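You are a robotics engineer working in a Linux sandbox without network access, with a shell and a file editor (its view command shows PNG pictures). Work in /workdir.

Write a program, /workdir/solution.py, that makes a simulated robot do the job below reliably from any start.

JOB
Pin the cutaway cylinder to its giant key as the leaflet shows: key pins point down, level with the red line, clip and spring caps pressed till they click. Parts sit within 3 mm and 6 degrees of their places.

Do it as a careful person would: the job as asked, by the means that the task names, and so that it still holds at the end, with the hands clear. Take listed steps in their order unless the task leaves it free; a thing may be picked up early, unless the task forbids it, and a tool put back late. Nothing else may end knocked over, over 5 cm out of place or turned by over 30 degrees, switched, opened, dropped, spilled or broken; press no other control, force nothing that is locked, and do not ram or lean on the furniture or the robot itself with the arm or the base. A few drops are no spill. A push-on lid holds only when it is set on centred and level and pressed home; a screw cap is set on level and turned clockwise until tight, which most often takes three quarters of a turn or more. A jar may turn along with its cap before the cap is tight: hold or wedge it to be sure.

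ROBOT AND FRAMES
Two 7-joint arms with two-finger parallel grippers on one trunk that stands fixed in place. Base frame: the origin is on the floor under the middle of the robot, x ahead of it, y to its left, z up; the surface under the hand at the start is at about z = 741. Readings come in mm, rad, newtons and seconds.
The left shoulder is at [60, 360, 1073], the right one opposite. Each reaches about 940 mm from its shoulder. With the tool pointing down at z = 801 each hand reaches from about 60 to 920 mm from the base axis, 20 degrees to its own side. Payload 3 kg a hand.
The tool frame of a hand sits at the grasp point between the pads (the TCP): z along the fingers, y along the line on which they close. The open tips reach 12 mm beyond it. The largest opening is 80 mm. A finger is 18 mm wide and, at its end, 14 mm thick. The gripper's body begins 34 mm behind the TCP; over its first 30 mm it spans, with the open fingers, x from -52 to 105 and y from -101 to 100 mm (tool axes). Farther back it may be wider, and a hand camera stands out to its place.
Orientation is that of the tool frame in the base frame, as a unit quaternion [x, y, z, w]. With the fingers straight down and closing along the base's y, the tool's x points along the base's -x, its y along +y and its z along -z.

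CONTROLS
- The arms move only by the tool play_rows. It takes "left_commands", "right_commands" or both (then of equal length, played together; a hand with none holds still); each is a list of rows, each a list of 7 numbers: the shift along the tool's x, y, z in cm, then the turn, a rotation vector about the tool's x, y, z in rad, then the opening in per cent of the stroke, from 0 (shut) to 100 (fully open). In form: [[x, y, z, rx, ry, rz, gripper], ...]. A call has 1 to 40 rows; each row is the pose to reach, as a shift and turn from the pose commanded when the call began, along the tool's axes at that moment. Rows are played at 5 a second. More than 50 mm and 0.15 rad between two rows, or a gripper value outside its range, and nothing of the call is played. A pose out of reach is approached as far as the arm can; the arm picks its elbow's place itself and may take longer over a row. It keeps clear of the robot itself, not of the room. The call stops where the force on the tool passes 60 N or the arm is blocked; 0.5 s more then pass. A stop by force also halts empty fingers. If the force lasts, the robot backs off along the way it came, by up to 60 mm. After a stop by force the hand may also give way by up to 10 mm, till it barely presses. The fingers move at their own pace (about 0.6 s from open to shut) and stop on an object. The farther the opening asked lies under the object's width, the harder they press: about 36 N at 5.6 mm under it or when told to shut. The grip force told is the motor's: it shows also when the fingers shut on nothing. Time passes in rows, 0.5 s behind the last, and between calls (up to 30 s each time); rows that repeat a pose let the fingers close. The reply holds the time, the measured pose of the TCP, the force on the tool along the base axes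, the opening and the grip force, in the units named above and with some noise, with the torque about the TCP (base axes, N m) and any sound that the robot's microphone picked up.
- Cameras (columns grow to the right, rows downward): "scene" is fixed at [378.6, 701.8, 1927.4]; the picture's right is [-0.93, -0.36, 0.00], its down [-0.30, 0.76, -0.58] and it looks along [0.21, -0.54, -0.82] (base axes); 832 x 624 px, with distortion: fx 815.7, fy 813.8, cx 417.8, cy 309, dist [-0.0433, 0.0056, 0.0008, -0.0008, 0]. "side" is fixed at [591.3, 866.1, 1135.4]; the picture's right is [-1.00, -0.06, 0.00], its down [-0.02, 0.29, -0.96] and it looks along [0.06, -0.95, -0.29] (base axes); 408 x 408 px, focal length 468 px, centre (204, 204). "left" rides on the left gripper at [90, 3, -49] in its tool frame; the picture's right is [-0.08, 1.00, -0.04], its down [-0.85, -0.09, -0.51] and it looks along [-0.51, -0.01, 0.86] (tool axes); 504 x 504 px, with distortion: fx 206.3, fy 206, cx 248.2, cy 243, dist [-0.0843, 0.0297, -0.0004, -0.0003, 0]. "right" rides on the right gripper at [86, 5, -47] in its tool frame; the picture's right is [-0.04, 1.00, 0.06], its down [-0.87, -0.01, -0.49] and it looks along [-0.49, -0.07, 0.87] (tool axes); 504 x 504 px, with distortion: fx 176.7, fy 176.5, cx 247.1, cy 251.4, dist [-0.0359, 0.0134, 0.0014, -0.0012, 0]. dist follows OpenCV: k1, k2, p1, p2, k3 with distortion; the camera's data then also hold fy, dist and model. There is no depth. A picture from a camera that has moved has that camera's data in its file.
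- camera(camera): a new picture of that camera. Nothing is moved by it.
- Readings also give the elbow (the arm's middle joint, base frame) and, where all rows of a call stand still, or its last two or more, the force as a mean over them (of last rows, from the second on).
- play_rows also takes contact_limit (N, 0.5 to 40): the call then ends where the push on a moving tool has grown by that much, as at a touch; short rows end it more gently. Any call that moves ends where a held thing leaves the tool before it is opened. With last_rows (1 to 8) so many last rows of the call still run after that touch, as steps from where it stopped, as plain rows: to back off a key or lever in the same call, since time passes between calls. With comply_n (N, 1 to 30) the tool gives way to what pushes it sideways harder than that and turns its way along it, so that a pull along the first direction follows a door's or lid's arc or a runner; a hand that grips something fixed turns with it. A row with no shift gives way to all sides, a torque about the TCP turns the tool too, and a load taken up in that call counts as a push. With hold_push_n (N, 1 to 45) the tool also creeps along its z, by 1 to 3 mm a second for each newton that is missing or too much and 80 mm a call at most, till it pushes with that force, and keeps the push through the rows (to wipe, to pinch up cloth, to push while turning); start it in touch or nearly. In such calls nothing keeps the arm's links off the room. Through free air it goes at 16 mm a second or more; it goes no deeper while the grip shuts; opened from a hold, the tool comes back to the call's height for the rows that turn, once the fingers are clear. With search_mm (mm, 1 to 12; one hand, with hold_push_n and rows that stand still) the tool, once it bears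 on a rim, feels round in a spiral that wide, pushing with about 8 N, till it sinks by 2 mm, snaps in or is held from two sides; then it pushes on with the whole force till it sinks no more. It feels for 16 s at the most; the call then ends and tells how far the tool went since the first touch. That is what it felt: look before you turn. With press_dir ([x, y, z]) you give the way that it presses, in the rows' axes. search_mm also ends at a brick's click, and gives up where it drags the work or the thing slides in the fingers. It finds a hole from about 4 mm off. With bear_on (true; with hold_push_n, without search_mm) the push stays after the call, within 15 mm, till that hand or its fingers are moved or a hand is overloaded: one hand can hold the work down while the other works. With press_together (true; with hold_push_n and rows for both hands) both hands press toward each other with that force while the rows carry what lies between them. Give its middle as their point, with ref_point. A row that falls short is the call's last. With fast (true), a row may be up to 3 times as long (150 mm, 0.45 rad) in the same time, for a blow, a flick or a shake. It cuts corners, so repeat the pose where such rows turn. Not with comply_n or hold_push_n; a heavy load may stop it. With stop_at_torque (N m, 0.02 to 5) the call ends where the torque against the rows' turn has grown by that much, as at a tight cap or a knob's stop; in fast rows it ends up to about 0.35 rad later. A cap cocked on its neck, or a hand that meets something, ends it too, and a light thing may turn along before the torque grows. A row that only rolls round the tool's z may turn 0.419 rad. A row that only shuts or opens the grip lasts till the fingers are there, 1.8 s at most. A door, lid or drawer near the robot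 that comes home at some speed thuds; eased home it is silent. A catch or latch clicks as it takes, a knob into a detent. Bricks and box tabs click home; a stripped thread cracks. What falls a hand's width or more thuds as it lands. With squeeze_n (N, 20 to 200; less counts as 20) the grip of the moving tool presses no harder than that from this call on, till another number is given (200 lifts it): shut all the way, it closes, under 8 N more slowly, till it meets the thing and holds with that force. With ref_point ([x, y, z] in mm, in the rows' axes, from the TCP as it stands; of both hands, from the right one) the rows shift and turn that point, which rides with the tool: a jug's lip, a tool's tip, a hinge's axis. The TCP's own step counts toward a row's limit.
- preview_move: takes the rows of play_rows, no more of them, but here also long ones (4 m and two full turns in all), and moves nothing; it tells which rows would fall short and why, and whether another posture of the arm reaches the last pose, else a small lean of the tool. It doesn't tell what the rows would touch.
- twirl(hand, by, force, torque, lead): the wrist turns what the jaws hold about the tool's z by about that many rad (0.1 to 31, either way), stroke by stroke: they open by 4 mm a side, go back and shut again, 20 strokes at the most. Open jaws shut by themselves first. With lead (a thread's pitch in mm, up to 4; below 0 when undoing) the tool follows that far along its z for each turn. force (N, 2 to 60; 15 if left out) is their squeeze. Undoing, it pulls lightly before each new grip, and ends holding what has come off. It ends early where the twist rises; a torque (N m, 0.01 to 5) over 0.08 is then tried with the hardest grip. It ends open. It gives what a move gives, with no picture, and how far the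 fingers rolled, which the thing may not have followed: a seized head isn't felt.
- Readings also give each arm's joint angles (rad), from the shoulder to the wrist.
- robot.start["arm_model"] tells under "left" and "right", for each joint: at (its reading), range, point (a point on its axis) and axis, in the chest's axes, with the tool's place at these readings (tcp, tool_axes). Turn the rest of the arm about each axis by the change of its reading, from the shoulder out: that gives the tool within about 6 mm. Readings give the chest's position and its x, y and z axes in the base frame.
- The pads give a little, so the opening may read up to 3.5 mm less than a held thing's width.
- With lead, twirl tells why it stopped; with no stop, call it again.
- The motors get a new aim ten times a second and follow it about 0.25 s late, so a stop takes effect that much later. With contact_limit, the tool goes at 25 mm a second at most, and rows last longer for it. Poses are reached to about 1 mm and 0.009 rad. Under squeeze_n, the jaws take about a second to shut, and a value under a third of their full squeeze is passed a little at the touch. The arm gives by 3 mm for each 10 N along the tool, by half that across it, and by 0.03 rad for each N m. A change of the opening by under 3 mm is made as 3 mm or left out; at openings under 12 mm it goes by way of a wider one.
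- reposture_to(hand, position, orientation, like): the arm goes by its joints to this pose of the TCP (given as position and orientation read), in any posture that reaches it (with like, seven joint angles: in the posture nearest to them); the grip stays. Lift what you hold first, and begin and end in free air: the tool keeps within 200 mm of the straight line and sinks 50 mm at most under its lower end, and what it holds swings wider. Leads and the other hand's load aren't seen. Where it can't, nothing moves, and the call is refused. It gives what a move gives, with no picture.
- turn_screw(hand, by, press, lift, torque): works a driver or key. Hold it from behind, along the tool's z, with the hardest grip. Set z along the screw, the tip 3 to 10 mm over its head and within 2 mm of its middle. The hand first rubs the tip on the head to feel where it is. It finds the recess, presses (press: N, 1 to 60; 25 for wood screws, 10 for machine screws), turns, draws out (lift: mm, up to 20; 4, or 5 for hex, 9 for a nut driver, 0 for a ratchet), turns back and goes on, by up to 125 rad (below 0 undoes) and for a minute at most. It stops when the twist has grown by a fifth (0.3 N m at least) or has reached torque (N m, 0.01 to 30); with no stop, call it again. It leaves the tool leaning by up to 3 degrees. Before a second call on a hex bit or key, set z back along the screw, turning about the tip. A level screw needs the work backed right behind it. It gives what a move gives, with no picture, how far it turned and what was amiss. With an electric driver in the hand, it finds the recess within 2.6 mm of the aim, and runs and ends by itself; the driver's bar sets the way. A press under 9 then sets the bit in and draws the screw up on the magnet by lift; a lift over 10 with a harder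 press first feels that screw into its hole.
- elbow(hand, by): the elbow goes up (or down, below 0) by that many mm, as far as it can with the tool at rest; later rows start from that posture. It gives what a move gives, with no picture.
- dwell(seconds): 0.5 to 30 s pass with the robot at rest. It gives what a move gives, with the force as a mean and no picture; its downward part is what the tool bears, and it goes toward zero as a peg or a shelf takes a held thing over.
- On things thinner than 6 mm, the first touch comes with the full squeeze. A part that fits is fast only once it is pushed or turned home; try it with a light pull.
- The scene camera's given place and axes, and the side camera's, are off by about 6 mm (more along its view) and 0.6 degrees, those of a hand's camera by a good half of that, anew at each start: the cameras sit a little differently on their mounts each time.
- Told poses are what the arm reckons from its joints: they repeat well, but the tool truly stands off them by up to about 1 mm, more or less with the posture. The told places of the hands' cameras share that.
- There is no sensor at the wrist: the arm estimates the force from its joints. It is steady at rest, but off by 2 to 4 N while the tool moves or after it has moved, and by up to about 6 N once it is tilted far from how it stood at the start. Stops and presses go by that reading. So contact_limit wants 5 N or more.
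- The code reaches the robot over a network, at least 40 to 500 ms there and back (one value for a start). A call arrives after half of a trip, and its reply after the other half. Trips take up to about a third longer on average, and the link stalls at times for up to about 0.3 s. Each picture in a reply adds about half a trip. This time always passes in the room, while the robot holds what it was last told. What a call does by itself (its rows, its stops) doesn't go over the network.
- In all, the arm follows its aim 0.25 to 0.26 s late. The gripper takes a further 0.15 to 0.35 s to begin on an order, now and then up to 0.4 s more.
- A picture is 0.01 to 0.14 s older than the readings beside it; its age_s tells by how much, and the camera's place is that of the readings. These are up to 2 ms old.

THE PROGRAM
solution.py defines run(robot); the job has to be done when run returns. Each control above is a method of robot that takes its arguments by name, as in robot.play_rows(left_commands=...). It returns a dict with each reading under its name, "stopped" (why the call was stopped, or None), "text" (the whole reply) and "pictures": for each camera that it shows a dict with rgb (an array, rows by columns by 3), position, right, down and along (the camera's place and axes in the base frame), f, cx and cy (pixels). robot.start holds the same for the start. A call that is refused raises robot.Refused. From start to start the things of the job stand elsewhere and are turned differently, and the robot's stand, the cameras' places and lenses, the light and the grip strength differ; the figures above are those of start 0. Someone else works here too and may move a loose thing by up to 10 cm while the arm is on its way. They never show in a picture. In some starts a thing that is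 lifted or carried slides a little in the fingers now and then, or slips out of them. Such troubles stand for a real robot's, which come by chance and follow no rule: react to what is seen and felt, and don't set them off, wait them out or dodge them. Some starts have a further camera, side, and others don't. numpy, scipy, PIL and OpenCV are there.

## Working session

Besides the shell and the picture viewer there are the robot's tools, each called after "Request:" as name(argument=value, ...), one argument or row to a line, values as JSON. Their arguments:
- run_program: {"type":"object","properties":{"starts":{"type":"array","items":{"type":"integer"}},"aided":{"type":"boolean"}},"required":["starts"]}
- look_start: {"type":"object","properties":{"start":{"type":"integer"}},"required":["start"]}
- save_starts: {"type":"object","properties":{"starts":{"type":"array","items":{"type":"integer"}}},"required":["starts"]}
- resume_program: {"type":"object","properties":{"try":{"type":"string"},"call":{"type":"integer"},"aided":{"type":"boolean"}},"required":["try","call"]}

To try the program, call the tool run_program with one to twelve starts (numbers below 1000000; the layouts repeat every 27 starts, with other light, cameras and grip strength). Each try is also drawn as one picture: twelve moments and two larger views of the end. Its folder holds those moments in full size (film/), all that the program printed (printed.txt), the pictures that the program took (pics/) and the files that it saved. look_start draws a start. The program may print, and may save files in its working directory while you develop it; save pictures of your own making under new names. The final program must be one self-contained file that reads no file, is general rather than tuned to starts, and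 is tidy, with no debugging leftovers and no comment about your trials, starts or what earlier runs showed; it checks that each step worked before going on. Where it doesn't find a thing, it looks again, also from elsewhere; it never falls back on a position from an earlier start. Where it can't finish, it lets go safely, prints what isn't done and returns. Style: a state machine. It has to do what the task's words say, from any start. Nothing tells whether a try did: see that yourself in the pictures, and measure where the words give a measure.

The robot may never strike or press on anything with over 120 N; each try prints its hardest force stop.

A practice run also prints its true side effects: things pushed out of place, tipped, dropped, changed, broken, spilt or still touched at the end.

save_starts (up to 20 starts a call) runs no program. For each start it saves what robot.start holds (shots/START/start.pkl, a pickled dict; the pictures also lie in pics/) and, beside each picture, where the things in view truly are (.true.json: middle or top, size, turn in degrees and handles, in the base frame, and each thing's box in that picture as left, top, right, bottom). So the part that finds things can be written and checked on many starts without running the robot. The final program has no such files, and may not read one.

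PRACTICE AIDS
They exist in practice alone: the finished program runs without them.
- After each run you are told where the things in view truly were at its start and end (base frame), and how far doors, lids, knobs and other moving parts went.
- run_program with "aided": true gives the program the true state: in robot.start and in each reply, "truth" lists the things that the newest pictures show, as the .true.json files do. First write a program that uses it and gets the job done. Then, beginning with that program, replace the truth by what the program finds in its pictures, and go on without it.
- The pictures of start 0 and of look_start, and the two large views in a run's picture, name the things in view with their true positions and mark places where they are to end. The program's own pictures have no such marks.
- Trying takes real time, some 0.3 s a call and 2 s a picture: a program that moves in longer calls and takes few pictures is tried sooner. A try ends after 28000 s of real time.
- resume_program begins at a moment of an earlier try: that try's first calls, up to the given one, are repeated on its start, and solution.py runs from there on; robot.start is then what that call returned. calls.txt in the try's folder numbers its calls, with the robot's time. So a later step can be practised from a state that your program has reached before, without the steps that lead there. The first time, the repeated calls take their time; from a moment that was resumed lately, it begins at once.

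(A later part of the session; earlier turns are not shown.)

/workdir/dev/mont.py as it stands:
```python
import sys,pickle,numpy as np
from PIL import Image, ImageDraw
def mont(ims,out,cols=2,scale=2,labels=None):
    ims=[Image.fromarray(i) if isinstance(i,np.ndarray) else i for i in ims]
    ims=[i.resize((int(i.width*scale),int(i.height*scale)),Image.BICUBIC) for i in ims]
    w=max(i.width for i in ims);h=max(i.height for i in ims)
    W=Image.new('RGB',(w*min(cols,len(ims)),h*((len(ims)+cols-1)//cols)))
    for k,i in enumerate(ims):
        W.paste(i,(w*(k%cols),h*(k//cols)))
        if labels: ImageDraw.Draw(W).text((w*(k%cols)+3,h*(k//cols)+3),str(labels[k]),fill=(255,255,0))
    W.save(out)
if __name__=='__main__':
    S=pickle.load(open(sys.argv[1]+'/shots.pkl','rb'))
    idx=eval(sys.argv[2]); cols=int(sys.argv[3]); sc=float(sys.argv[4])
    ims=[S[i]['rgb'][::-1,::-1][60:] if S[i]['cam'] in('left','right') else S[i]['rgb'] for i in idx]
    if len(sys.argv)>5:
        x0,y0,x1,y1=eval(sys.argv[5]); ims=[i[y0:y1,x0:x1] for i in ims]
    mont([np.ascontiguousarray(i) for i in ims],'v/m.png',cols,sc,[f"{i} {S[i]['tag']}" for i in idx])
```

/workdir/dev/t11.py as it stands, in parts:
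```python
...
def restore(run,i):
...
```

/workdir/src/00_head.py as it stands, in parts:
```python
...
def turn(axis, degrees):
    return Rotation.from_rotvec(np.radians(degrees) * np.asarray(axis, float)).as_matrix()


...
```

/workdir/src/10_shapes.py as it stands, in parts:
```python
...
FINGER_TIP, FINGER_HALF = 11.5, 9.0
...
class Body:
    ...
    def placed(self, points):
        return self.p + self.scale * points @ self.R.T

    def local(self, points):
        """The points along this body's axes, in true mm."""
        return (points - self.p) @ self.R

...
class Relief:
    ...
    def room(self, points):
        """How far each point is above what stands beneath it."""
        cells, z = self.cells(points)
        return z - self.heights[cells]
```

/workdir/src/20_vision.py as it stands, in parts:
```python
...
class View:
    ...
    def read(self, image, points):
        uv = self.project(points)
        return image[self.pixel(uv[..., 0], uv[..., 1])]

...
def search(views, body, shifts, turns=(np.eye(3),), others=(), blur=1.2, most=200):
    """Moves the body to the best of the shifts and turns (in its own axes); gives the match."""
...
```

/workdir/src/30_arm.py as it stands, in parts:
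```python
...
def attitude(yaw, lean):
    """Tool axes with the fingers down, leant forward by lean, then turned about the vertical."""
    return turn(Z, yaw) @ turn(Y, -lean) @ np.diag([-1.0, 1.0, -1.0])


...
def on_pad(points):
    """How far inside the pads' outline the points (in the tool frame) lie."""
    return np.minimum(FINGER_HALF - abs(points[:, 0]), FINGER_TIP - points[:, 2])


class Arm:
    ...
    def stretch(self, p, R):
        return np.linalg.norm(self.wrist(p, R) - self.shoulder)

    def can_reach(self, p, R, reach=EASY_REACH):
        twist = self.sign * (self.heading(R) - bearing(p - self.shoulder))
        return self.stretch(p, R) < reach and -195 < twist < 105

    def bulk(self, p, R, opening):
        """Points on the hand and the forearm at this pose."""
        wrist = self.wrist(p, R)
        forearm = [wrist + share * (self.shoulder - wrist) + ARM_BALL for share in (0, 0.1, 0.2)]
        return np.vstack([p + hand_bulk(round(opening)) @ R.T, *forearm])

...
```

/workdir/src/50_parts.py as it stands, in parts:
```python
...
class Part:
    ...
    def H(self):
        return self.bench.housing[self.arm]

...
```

Request:
run_program(
  starts=[16,17,18,20],
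  aided=true,
)

```text
start 16: the program ran to its end; ended at 5930 s after 2016 calls; force stops 0; side effects: none; picture: runs/025_start16/film.png
truly, at the start (base frame, mm): giant key middle [669.0, -305.0, 771.0], turned -95.0 degrees; red key pin middle [818.0, 156.0, 752.0], turned -95.0 degrees; driver pin middle [829.0, -367.0, 751.0], turned -95.0 degrees; green key pin middle [746.0, 295.0, 758.0], turned -95.0 degrees; driver pin middle [822.0, 200.0, 751.0], turned -95.0 degrees; blue key pin middle [837.0, -280.0, 754.0], turned -95.0 degrees; driver pin middle [729.0, 120.0, 751.0], turned -95.0 degrees; purple key pin middle [841.0, -236.0, 760.0], turned -95.0 degrees; driver pin middle [833.0, -323.0, 751.0], turned -95.0 degrees; yellow key pin middle [733.0, 164.0, 756.0], turned -95.0 degrees; driver pin middle [814.0, 112.0, 751.0], turned -95.0 degrees; spring cap middle [737.0, 208.0, 756.0], turned -95.0 degrees; spring cap middle [826.0, 244.0, 756.0], turned -95.0 degrees; spring cap middle [742.0, 252.0, 756.0], turned -95.0 degrees; spring cap middle [830.0, 287.0, 756.0], turned -95.0 degrees; spring cap middle [825.0, -411.0, 756.0], turned -95.0 degrees
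truly, at the end (base frame, mm): giant key middle [771.0, -78.0, 784.0], turned -95.0 degrees; red key pin middle [778.0, 5.0, 808.0], turned -174.0 degrees; driver pin middle [778.0, -137.0, 764.0], turned -45.0 degrees; green key pin middle [777.0, -20.0, 802.0], turned 166.0 degrees; driver pin middle [773.0, -45.0, 833.0], turned -33.0 degrees; blue key pin middle [774.0, -45.0, 806.0], turned 5.0 degrees; driver pin middle [779.0, 5.0, 833.0], turned -171.0 degrees; purple key pin middle [772.0, -69.0, 800.0], turned -45.0 degrees; driver pin middle [955.0, -305.0, 742.0], turned 80.0 degrees; yellow key pin middle [769.0, -94.0, 804.0], turned -123.0 degrees; driver pin middle [777.0, -20.0, 833.0], turned 4.0 degrees; spring cap middle [779.0, 5.0, 862.0], turned 59.0 degrees; spring cap middle [774.0, -45.0, 862.0], turned -1.0 degrees; spring cap middle [920.0, 29.0, 744.0], turned 6.0 degrees; spring cap middle [830.0, 287.0, 756.0], turned -95.0 degrees; spring cap middle [825.0, -411.0, 756.0], turned -95.0 degrees

start 17: the program ran to its end; ended at 3793 s after 1437 calls; force stops 0; side effects: cy cap5 on the floor; picture: runs/025_start17/film.png
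truly, at the start (base frame, mm): giant key middle [674.0, -301.0, 769.0], turned -94.0 degrees; red key pin middle [821.0, 297.0, 751.0], turned -94.0 degrees; driver pin middle [835.0, -359.0, 749.0], turned -94.0 degrees; green key pin middle [733.0, 258.0, 757.0], turned -94.0 degrees; driver pin middle [818.0, 252.0, 749.0], turned -94.0 degrees; blue key pin middle [809.0, 119.0, 753.0], turned -94.0 degrees; driver pin middle [844.0, -226.0, 749.0], turned -94.0 degrees; purple key pin middle [832.0, -404.0, 759.0], turned -94.0 degrees; driver pin middle [727.0, 170.0, 749.0], turned -94.0 degrees; yellow key pin middle [724.0, 125.0, 755.0], turned -94.0 degrees; driver pin middle [838.0, -315.0, 749.0], turned -94.0 degrees; spring cap middle [737.0, 303.0, 755.0], turned -94.0 degrees; spring cap middle [841.0, -271.0, 755.0], turned -94.0 degrees; spring cap middle [815.0, 208.0, 755.0], turned -94.0 degrees; spring cap middle [812.0, 164.0, 755.0], turned -94.0 degrees; spring cap middle [730.0, 214.0, 755.0], turned -94.0 degrees
truly, at the end (base frame, mm): giant key middle [770.0, -71.0, 783.0], turned -94.0 degrees; red key pin middle [777.0, 12.0, 807.0], turned 29.0 degrees; driver pin middle [781.0, -165.0, 740.0], turned -2.0 degrees; green key pin middle [774.0, -13.0, 801.0], turned -66.0 degrees; driver pin middle [774.0, -12.0, 832.0], turned -173.0 degrees; blue key pin middle [827.0, -81.0, 740.0], turned -4.0 degrees; driver pin middle [844.0, -226.0, 749.0], turned -94.0 degrees; purple key pin middle [601.0, -44.0, 740.0], turned 74.0 degrees; driver pin middle [776.0, 12.0, 832.0], turned -143.0 degrees; yellow key pin middle [769.0, -87.0, 803.0], turned 22.0 degrees; driver pin middle [838.0, -315.0, 749.0], turned -94.0 degrees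; spring cap middle [774.0, -13.0, 862.0], turned -154.0 degrees; spring cap middle [841.0, -271.0, 755.0], turned -94.0 degrees; spring cap middle [815.0, 208.0, 755.0], turned -94.0 degrees; spring cap middle [812.0, 164.0, 755.0], turned -94.0 degrees; spring cap middle [1223.0, -142.0, 2.0], turned 24.0 degrees

start 18: the program ran to its end; ended at 4292 s after 1603 calls; force stops 0; side effects: none; picture: runs/025_start18/film.png
truly, at the start (base frame, mm): giant key middle [689.0, -273.0, 769.0], turned -91.0 degrees; red key pin middle [802.0, 328.0, 751.0], turned -91.0 degrees; driver pin middle [854.0, -236.0, 749.0], turned -91.0 degrees; green key pin middle [853.0, -322.0, 756.0], turned -91.0 degrees; driver pin middle [802.0, 285.0, 749.0], turned -91.0 degrees; blue key pin middle [800.0, 156.0, 753.0], turned -91.0 degrees; driver pin middle [855.0, -192.0, 749.0], turned -91.0 degrees; purple key pin middle [715.0, 157.0, 758.0], turned -91.0 degrees; driver pin middle [800.0, 199.0, 749.0], turned -91.0 degrees; yellow key pin middle [852.0, -365.0, 755.0], turned -91.0 degrees; driver pin middle [715.0, 200.0, 749.0], turned -91.0 degrees; spring cap middle [801.0, 242.0, 754.0], turned -91.0 degrees; spring cap middle [717.0, 330.0, 754.0], turned -91.0 degrees; spring cap middle [716.0, 243.0, 754.0], turned -91.0 degrees; spring cap middle [854.0, -279.0, 754.0], turned -91.0 degrees; spring cap middle [717.0, 286.0, 754.0], turned -91.0 degrees
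truly, at the end (base frame, mm): giant key middle [773.0, -38.0, 782.0], turned -91.0 degrees; red key pin middle [773.0, 43.0, 805.0], turned -80.0 degrees; driver pin middle [771.0, -54.0, 830.0], turned -33.0 degrees; green key pin middle [828.0, -34.0, 740.0], turned 2.0 degrees; driver pin middle [951.0, 100.0, 740.0], turned 174.0 degrees; blue key pin middle [772.0, -6.0, 803.0], turned 174.0 degrees; driver pin middle [939.0, -160.0, 740.0], turned -133.0 degrees; purple key pin middle [772.0, -30.0, 798.0], turned 72.0 degrees; driver pin middle [800.0, 199.0, 749.0], turned -94.0 degrees; yellow key pin middle [772.0, -55.0, 802.0], turned -102.0 degrees; driver pin middle [773.0, 43.0, 830.0], turned -156.0 degrees; spring cap middle [801.0, 242.0, 754.0], turned -91.0 degrees; spring cap middle [717.0, 330.0, 754.0], turned -91.0 degrees; spring cap middle [773.0, 43.0, 859.0], turned -151.0 degrees; spring cap middle [772.0, -54.0, 859.0], turned -105.0 degrees; spring cap middle [717.0, 286.0, 754.0], turned -91.0 degrees

start 20: the program ran to its end; ended at 2610 s after 1035 calls; force stops 0; side effects: cy cap4 was dropped, not set down; picture: runs/025_start20/film.png
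truly, at the start (base frame, mm): giant key middle [692.0, -241.0, 768.0], turned -90.0 degrees; red key pin middle [717.0, 363.0, 750.0], turned -90.0 degrees; driver pin middle [802.0, 363.0, 748.0], turned -90.0 degrees; green key pin middle [858.0, -202.0, 756.0], turned -90.0 degrees; driver pin middle [802.0, 319.0, 748.0], turned -90.0 degrees; blue key pin middle [716.0, 189.0, 752.0], turned -90.0 degrees; driver pin middle [802.0, 275.0, 748.0], turned -90.0 degrees; purple key pin middle [716.0, 232.0, 758.0], turned -90.0 degrees; driver pin middle [801.0, 232.0, 748.0], turned -90.0 degrees; yellow key pin middle [801.0, 188.0, 754.0], turned -90.0 degrees; driver pin middle [717.0, 320.0, 748.0], turned -90.0 degrees; spring cap middle [858.0, -158.0, 754.0], turned -90.0 degrees; spring cap middle [857.0, -289.0, 754.0], turned -90.0 degrees; spring cap middle [857.0, -245.0, 754.0], turned -90.0 degrees; spring cap middle [717.0, 276.0, 754.0], turned -90.0 degrees; spring cap middle [857.0, -332.0, 754.0], turned -90.0 degrees
truly, at the end (base frame, mm): giant key middle [774.0, -6.0, 782.0], turned -90.0 degrees; red key pin middle [775.0, 77.0, 805.0], turned -79.0 degrees; driver pin middle [775.0, -22.0, 830.0], turned -169.0 degrees; green key pin middle [828.0, -97.0, 740.0], turned 14.0 degrees; driver pin middle [775.0, 2.0, 830.0], turned -157.0 degrees; blue key pin middle [775.0, 28.0, 803.0], turned -97.0 degrees; driver pin middle [775.0, 27.0, 830.0], turned -97.0 degrees; purple key pin middle [774.0, 3.0, 798.0], turned 126.0 degrees; driver pin middle [801.0, 232.0, 748.0], turned -90.0 degrees; yellow key pin middle [774.0, -22.0, 801.0], turned 174.0 degrees; driver pin middle [775.0, 77.0, 830.0], turned -115.0 degrees; spring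 cap middle [858.0, -158.0, 754.0], turned -90.0 degrees; spring cap middle [774.0, 3.0, 859.0], turned -65.0 degrees; spring cap middle [775.0, 28.0, 859.0], turned -31.0 degrees; spring cap middle [717.0, 264.0, 756.0], turned 180.0 degrees; spring cap middle [774.0, -22.0, 859.0], turned -141.0 degrees
```

```bash
cd /workdir && W=2000 python3 dev/rec.py runs/025_* > /tmp/r.txt; grep -c "^\*" /tmp/r.txt; grep -c GIVEUP /tmp/r.txt; grep -E "GIVEUP|^#" /tmp/r.txt | cut -c1-300; echo; grep -v GIVEUP /tmp/r.txt | awk 'length>215' | cut -c1-420
```

```text
37
12
## runs/025_start16
* driver r g-0/3 S:align F:check SEEK@115 i(85,-315,23 z0.8)0.37!44 i(85,-226,20 z0.9)0.35!44 i(-81,-214,6 z-0.1)0.48!123 i(-78,-229,14 z0.1)0.45!138 i(-82,-214,7 z0.1)0.50!123 i(-83,-305,33 z-0.1)0.41!168 i(-59,341,17 z-0.0)0.31!92 i(24,249,20 z0.9)0.31 i(-60,202,18 z0.7)0.28!42 i(-62,164,19 z0.9)0
* driver r g-0/3 S:align SEEK@254 i(86,-271,21 z0.9)0.34!120 i(206,-240,6 z0.0)0.54 F:plan F:gather SEEK@262 i(206,-241,6 z0.1)0.58 F:plan F:gather SEEK@264 i(207,-240,5 z0.0)0.59 i(206,-241,6 z0.1)0.59 F:plan F:gather SEEK@271 i(206,-241,5 z0.0)0.58 i(206,-241,5 z-0.0)0.58 i(85,-226,20 z0.9)0.34!12
* spring l g-0/9 S:align SEEK@360 i(-54,294,16 z-0.1)0.42!80 i(-60,292,32 z1.0)0.00!86 i(-60,292,32 z1.0)0.00!86 i(-10,-90,24 z-0.3)0.49!139 i(-12,-90,27 z-0.7)0.60!139 F:plan F:gather SEEK@373 i(-10,-89,26 z-0.7)0.60!139 F:plan F:gather SEEK@376 i(-12,-89,28 z-0.7)0.59!139 i(-10,-89,26 z-0.7)0.00!1
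## runs/025_start17
* purple r g0/3 S:align SEEK@36 i(103,-348,17 z-0.2)0.19!218 i(25,-129,7 z-0.1)0.65 F:plan F:gather SEEK@45 i(25,-129,6 z-0.0)0.68 F:plan F:gather SEEK@48 i(25,-129,6 z-0.0)0.65 F:plan F:gather SEEK@51 i(25,-129,6 z-0.0)0.64 i(25,-129,6 z-0.0)0.66 F:plan g-74/-36 LAY_DOWN@60 GIVEUP
* blue l g35/11 S:align SEEK@96 ODD-thud i(39,160,10 z0.3)0.32!12 i(58,-41,6 z-0.0)0.54 F:plan F:gather SEEK@104 i(58,-41,6 z-0.0)0.60 F:plan F:gather SEEK@107 i(58,-41,9 z-0.2)0.60 i(58,-41,6 z-0.0)0.57 i(58,-41,8 z-0.2)0.58 i(-60,254,41 z-0.6)0.22!294 i(58,-41,6 z-0.0)0.57 i(58,-40,9 z-0.2)0.60 i(
* driver r g0/3 S:align F:check SEEK@195 i(83,-317,22 z0.7)0.33!45 i(18,-126,6 z0.0)0.57 F:plan F:gather SEEK@204 i(18,-126,6 z0.0)0.59 F:plan F:gather SEEK@207 i(18,-126,7 z0.0)0.60 i(18,-127,6 z0.0)0.59 F:plan F:gather SEEK@216 i(18,-126,6 z0.0)0.60 i(18,-127,6 z0.0)0.58 i(-5,-62,85 z1.0)0.26!79 i
* spring l g-0/5 S:align SEEK@269 i(-54,248,16 z-0.1)0.33!81 i(-87,82,9 z0.1)0.70!10 F:plan g-51/12 LAY_DOWN@278 SEEK@278 i(-159,19,9 z0.1)0.68!11 g-160/-35 ODD-left S:align SEEK@281 ODD-thud i(-177,-7,13 z0.3)0.30!210 i(-15,-59,62 z0.1)0.51!170 i(-27,-87,58 z0.0)0.58!142 F:plan F:gather SEEK@293 i(
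## runs/025_start18
* green r g0/9 S:align SEEK@58 i(86,-314,18 z0.9)0.24!287 i(56,-30,10 z-0.3)0.50 i(56,-30,10 z-0.3)0.54 i(-73,-313,17 z0.0)0.18!287 i(55,-26,7 z-0.0)0.52 i(55,-26,7 z-0.1)0.48 F:plan F:gather SEEK@82 i(55,-26,10 z-0.3)0.50 i(55,-26,6 z-0.1)0.50 i(-73,-313,17 z0.0)0.17!287 i(56,-32,10 z-0.2)0.52 i(55
* driver r g0/9 S:align SEEK@201 i(84,-184,20 z1.0)0.33!86 i(168,-150,7 z-0.2)0.59 F:plan F:gather SEEK@209 i(168,-150,7 z-0.1)0.58 F:plan F:gather SEEK@211 i(168,-149,7 z-0.1)0.58 i(168,-150,7 z0.2)0.62 F:plan F:gather SEEK@218 i(168,-150,7 z-0.2)0.61 i(169,-154,16 z0.9)0.58 F:plan F:gather GIVEUP
* driver l g-35/7 S:align SEEK@248 i(26,288,23 z0.7)0.24!84 i(25,291,15 z1.0)0.00!86 i(22,293,18 z0.8)0.29!88 i(-61,206,22 z0.6)0.36!87 i(28,202,24 z0.9)0.33 i(25,291,15 z1.0)0.00!86 i(83,-359,18 z0.9)0.33!206 i(82,-316,21 z0.9)0.35!163 i(-84,-214,5 z0.1)0.45!166 F:plan g101/19 F:gather SEEK@275 i(-
## runs/025_start20
* green r g0/15 S:align SEEK@36 i(87,-228,25 z0.7)0.21!104 i(54,-124,6 z0.0)0.70 F:plan F:gather SEEK@45 i(54,-124,6 z0.0)0.70 F:plan F:gather SEEK@48 i(54,-124,6 z-0.0)0.71 F:plan F:gather SEEK@51 i(54,-124,6 z0.0)0.69 F:plan F:gather GIVEUP
* spring l g-0/3 S:align SEEK@168 i(-59,247,23 z-0.0)0.56!12 g90/-47 F:pick SEEK@171 i(-60,247,23 z0.0)0.57!12 i(-59,247,23 z-0.0)0.62!12 g90/-46 F:pick SEEK@180 i(-60,247,23 z0.1)0.58!12 i(-60,247,23 z0.1)0.62!12 g92/-46 F:pick SEEK@189 i(-60,248,22 z-0.0)0.56!12 i(-60,247,23 z-0.0)0.60!12 i(-12,-8

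* red l g-0/7 S:align SEEK@91 i(20,230,30 z-0.6)0.20!119 i(26,111,6 z-0.1)0.65 F:plan F:gather SEEK@100 i(26,111,6 z-0.1)0.66 F:plan F:gather SEEK@103 i(25,111,7 z-0.1)0.67 F:plan g-92/23 LAY_DOWN@106 SEEK@106 ODD-reach i(-164,24,6 z-0.0)0.64 g-122/-51 G0.73/0.65 e
* driver l g35/9 ODD-left S:pick SEEK@306 i(29,157,19 z0.8)0.54 F:plan g-56/12 LAY_DOWN@309 SEEK@309 i(-165,16,6 z0.0)0.64 g-168/-49 S:align SEEK@312 i(-189,-11,8 z0.2)0.47 i(-193,-14,6 z-0.0)0.65 g35/-49 G0.69/0.69 e
* green l g-0/7 S:align SEEK@77 i(-38,294,6 z0.0)0.22!154 i(-25,140,6 z-0.0)0.72 F:plan g-62/12 LAY_DOWN@86 SEEK@86 i(-160,18,6 z-0.0)0.74 F:plan g-141/-0 LAY_DOWN@89 SEEK@89 i(-143,23,6 z-0.0)0.71 g-161/-44 G0.87/0.94 e
```

```bash
cd /workdir && cat > dev/t17.py <<'E'
import re,glob,sys,numpy as np
rows=[]
for f in sorted(sum((glob.glob(f'runs/{r}_*/log.txt') for r in sys.argv[1:]),[])):
    for blk in open(f).read().split('=====')[1:]:
        m=re.search(r'DROP at \[(.*?)\]',blk)
        if not m: continue
        p=np.array(m.group(1).split(),float)
        ins=[(float(a),np.array(b.split(),float)) for a,b in re.findall(r'inspect \[.*?\] \d ([\d.]+) \[(.*?)\]',blk.split('STATE lay_down')[0])]
        e=max(ins,key=lambda x:x[0])[1] if ins else p
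        rows.append((p[2],p[0],p[1],e[0],e[1],np.hypot(*(e-p)[:2]),'GIVEUP' in blk,' right' in blk.split('\n')[0]))
R=np.array(rows)
for name,m in (('low z<120',R[:,0]<120),('high over racks',(R[:,0]>=120)&(abs(R[:,2])>140)),('high, 78..140',(R[:,0]>=120)&(abs(R[:,2])<=140)&(abs(R[:,2])>78)),('over cyl',(R[:,0]>=120)&(abs(R[:,2])<=78))):
    for s in (0,1):
        k=m&(R[:,7]==s); print(name,'LR'[s],k.sum(),'fail',int(R[k,6].sum()),'dist',np.sort(R[k,5]).round().astype(int))
E
python3 dev/t17.py 021 022 025
```

```text
low z<120 L 1 fail 0 dist [32]
low z<120 R 0 fail 0 dist []
high over racks L 28 fail 11 dist [  0   0   0   0   0   1   4   5   6   8  15  17  20  23  38  40  41  42
  47  50  63  75  91 119 167 184 329 438]
high over racks R 16 fail 10 dist [  0   0   0   0   3  36  38  53  55  71  76  77  90 105 126 189]
high, 78..140 L 11 fail 3 dist [  0   0  15  23  41  45  54  80 117 162 168]
high, 78..140 R 6 fail 4 dist [  0   9  23  41  60 150]
over cyl L 12 fail 4 dist [  0   0   0   0   0   7  49 124 182 202 231 255]
over cyl R 2 fail 1 dist [ 7 12]
```

```bash
cd /workdir && cat > dev/t16.py <<'E'
exec(open("/workdir/dev/t11.py").read().rsplit("if __"+"name",1)[0])
from scipy.optimize import differential_evolution
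def study(run,shot):
    b,q,S=restore(run,shot); arm=q.arm; H=q.H; body=q.body
    mid=body.middle; axis=body.R[:,2]; print(run,q.kind,arm.side,H.local(mid),axis@H.R)
    skin=body.placed(body.shape.skin(1))-mid
    _,column,count=np.unique(np.rint(skin[:,:2]/2),axis=0,return_inverse=True,return_counts=True)
    waist=mid+np.transpose([np.bincount(column.ravel(),v)/count for v in skin.T])
    def ev(x,relief,show=False):
        heading,ahead,lean,aside,roll=x
        forward,side,_=turn(Z,heading).T
        band=skin[abs(skin@forward-ahead)<FINGER_HALF+4]@side
        if not len(band): return 200
        tip=mid+ahead*forward+((band.min()+band.max())/2+aside)*side-8*Z
        R=attitude(heading,lean)@turn(X,roll); op=min(np.ptp(band)+7+2*abs(aside),80); p=tip-R@[FINGER_HALF*lean/45,0,FINGER_TIP]
        pen=max(0,arm.stretch(p,R)-715)+(0 if arm.can_reach(p,R,2000) else 100)
        B=arm.bulk(p,R,op); r=relief.room(B); w=(B[r.argmin()]-p)@R; p=p+Z*max(0,.3-r.min())
        d=np.sort(on_pad((waist-p)@R))[-16]
        if show: print('   ',show,f'depth {d:.1f} pen {pen:.0f}',np.round(x),f'skew {abs(axis@side):.2f}',w.round(),H.local(B[r.argmin()]).round())
        return pen-d
    for name,leaf,a,ro in (('plain',0,.01,.01),('noleaf',400,.01,.01),('aside',0,28,.01),('all',400,28,10)):
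        relief=q.relief(arm,max(leaf,H.local(mid)[0]+15))
        r=min((differential_evolution(ev,[(h,h+120),(-18,18),(-55,33),(-a,a),(-ro,ro)],args=(relief,),maxiter=25,popsize=12,polish=False,seed=1) for h in (-180,-60,60)),key=lambda r:r.fun); ev(r.x,relief,name)
C=[('025_start17',45),('025_start17',204),('025_start20',45),('025_start18',209),('022_start9',62),('022_start8',93),('025_start18',82),('025_start16',262)]
for c in C[int(sys.argv[1])::2]: study(*c)
E
python3 dev/t16.py 0 > /tmp/c1 & python3 dev/t16.py 1 > /tmp/c2; wait; cat /tmp/c1 /tmp/c2
```

```text
025_start17 purple right [  24.81 -128.53    6.59] [-0.28  0.96 -0.06]
    plain depth 5.5 pen 0 [-29.   9.  -9.   0.  -0.] skew 0.76 [ -9. -32.  11.] [  26. -166.   -3.]
    noleaf depth 5.5 pen 0 [-28.  10.  -9.   0.  -0.] skew 0.76 [ -9. -32.  12.] [  26. -167.   -3.]
    aside depth 6.4 pen 0 [-43.   9.  -1. -25.   0.] skew 0.57 [-9. 54. 11.] [  56. -119.   -2.]
    all depth 6.4 pen 0 [-44.   9.  -2. -28.   0.] skew 0.56 [-9. 54. 12.] [  54. -121.   -2.]
025_start20 green right [  54.33 -124.13    5.72] [-0.25  0.97  0.03]
    plain depth -4.0 pen 0 [-12.  14.  11.   0.   0.] skew 0.90 [ 61.  12. -66.] [  -2. -104.   62.]
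    noleaf depth 2.5 pen 0 [86. -7. 32. -0. -0.] skew 0.30 [  9. -26.  12.] [  80. -135.   -4.]
    aside depth 5.7 pen 0 [-26.  -5.  -0. -27.  -0.] skew 0.77 [ -9. -54.  12.] [  24. -198.   -2.]
    all depth 5.5 pen 0 [-26.  -3.   1. -27.   0.] skew 0.77 [ 9. 54. 11.] [ 56. -92.  -2.]
022_start9 blue right [ 83.13 -86.73   5.86] [-0.35 -0.93 -0.02]
    plain depth -19.1 pen 6 [  6. -18.   9.   0.  -0.] skew 0.91 [  44.   19. -103.] [  6. -79. 105.]
    noleaf depth -11.5 pen 12 [-167.  -10.  -16.    0.    0.] skew 0.85 [-31. -83. -62.] [ 30. -14.  61.]
    aside depth -6.9 pen 0 [ -4.  -5.  13. -24.  -0.] skew 0.97 [ 31.  35. -62.] [ 35. -72.  63.]
    all depth 3.5 pen 0 [-179.   -6.  -18.   19.    0.] skew 0.94 [-9. 52. 12.] [  83. -158.   -4.]
025_start18 green right [ 55.28 -26.4    6.62] [ 0.06 -1.   -0.03]
    plain depth -55.5 pen 0 [-3. 14. 32. -0. -0.] skew 1.00 [ 42. -12. -66.] [ -3. -39.  46.]
    noleaf depth -55.3 pen 0 [-3. 14. 32.  0. -0.] skew 1.00 [ 43. -12. -66.] [ -2. -39.  45.]
    aside depth -53.2 pen 0 [-20.  16.  13. -27.  -0.] skew 0.93 [ 55.   0. -66.] [ -5. -42.  62.]
    all depth -52.2 pen 0 [ 15.  17.  23.  27. -10.] skew 0.98 [ 55. -12. -66.] [ -3. -34.  47.]
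025_start17 driver right [  17.72 -126.33    6.29] [-0.03  1.    0.03]
    plain depth 2.6 pen 0 [-29.  11. -14.  -0.   0.] skew 0.89 [-9. 30. 11.] [  46. -106.   -3.]
    noleaf depth 2.6 pen 0 [-29.  12. -14.  -0.  -0.] skew 0.89 [ -9. -30.  12.] [  21. -161.   -3.]
    aside depth 4.4 pen 0 [-44.   9.  -7. -25.   0.] skew 0.75 [-9. 54. 11.] [  49. -115.   -3.]
    all depth 4.3 pen 0 [-44.  10.  -6. -25.   0.] skew 0.75 [-9. 54. 12.] [  50. -116.   -3.]
025_start18 driver right [ 167.84 -149.64    7.08] [ 0.77 -0.62 -0.17]
    plain depth -3.5 pen 0 [180.  18. -48.  -0.  -0.] skew 0.63 [ -9. -25.  11.] [ 150. -121.   -0.]
    noleaf depth -3.5 pen 0 [-179.   18.  -47.    0.    0.] skew 0.64 [-9. 25. 11.] [ 151. -171.   -1.]
    aside depth 1.3 pen 0 [165.  12. -50.  18.  -0.] skew 0.42 [-27.  18. -44.] [  96. -167.   22.]
    all depth 1.2 pen 0 [156.   9. -46.  27.   3.] skew 0.28 [-33.  18. -44.] [  89. -168.   20.]
022_start8 driver left [128.17 182.86   6.31] [ 0.03  1.   -0.05]
    plain depth -20.6 pen 0 [ 2. 13. 32. -0.  0.] skew 1.00 [-9. 29. 12.] [154. 212.   7.]
    noleaf depth 5.0 pen 0 [-46.   7.  12.   0.   0.] skew 0.68 [ 9. 29. 12.] [150. 202.  -3.]
    aside depth 4.2 pen 0 [23. -6. 15. 28. -0.] skew 0.92 [  9. -54.  12.] [126. 154.  -3.]
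    all depth 6.4 pen 0 [-95.  10.   0. -27.  -0.] skew 0.10 [  9. -50.  12.] [ 52. 192.  -2.]
025_start16 driver right [ 206.34 -240.27    5.5 ] [ 1.   -0.09  0.01]
    plain depth -0.6 pen 0 [174.  14. -50.   0.  -0.] skew 0.09 [ -9. -24.  11.] [ 193. -216.   -2.]
    noleaf depth -0.6 pen 0 [174.  14. -50.   0.  -0.] skew 0.09 [ -9. -24.  11.] [ 193. -216.   -2.]
    aside depth 2.5 pen 0 [172.  10. -51.  23.  -0.] skew 0.04 [ -9. -46.  11.] [ 199. -216.   -2.]
    all depth 2.4 pen 0 [169.  10. -46.  25.  -0.] skew 0.00 [ -9. -48.  12.] [ 199. -217.   -2.]
```

```bash
cd /workdir && cat dev/t13.py | cut -c1-240; python3 dev/mont.py runs/025_start16 "[370,371,372]" 3 0.8; cp v/m.png /tmp/m1.png; python3 dev/mont.py runs/025_start16 "[363,364,365]" 3 0.8; python3 - <<'E'
from PIL import Image
a,b=Image.open('/tmp/m1.png'),Image.open('/workdir/v/m.png'); M=Image.new('RGB',(a.width,a.height*2)); M.paste(a,(0,0)); M.paste(b,(0,a.height)); M.save('/workdir/v/m.png')
E
```

```text
exec(open('/workdir/dev/t11.py').read().split("if __name__=='__main__':\n    b,q")[0])
def inspects(run):
    out=[]; shots=[]
    for l in open(f'/workdir/runs/{run}/log.txt'):
        if l.startswith('  shot'): shots.append(int(l.split()[1]))
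        n=[float(x) for x in re.findall(r'-?\d+\.?\d*',l)]
        if l.startswith('inspect'): out.append([run,shots[-1],n,None])
        if l.startswith('true'): out[-1][3]=n
    return out
load=cache(load)
def work(a):
    run,i,n,T=a; b,q,S=restore(run,i); arm=b.arms[S[i]['cam']]; H=q.H
    views=[mkview(p) for p in S[i-2:i+1] if p['tag'].startswith('inspect')]
    if len(views)<3: return None
    rel=q.relief(arm,400); s=recognise(views,q.body,q.kind,H.p+H.R@n[:3],rel); m=H.local(q.body.middle)
    ims=[overlay(v,[q.body],rel.bodies,size=(125,125),pad=14) for v in views]
    return run[4:].replace('start',''),i,q.kind[:3],n[4],s,m,q.body.R[2,2],np.linalg.norm(m-n[5:8]),T,ims
if __name__=='__main__':
    import multiprocessing as mp
    cv2.setNumThreads(0)
    A=[a for r in sys.argv[1:] for a in inspects(r.split('/')[-1])]; B=[]
    for a in A:
        if not any(a[0]==c[0] and np.linalg.norm(np.subtract(a[2][5:8],c[2][5:8]))<3 for c in B): B.append(a)
    B=[a for k,a in enumerate(B) if (a[2][4]<.66 or k%3==0) and (a[1]<118 or '111' not in a[0])]
    R=[r for r in mp.Pool(2).map(work,B,chunksize=8) if r]; pickle.dump(R,open('/tmp/t13.pkl','wb'))
    R.sort(key=lambda r:r[4])
    mont([r[-1][1] for r in R],'v/m.png',11,1,[f'{r[0]}.{r[1]} {r[2]} {r[3]:.2f}>{r[4]:.2f}' for r in R])
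```

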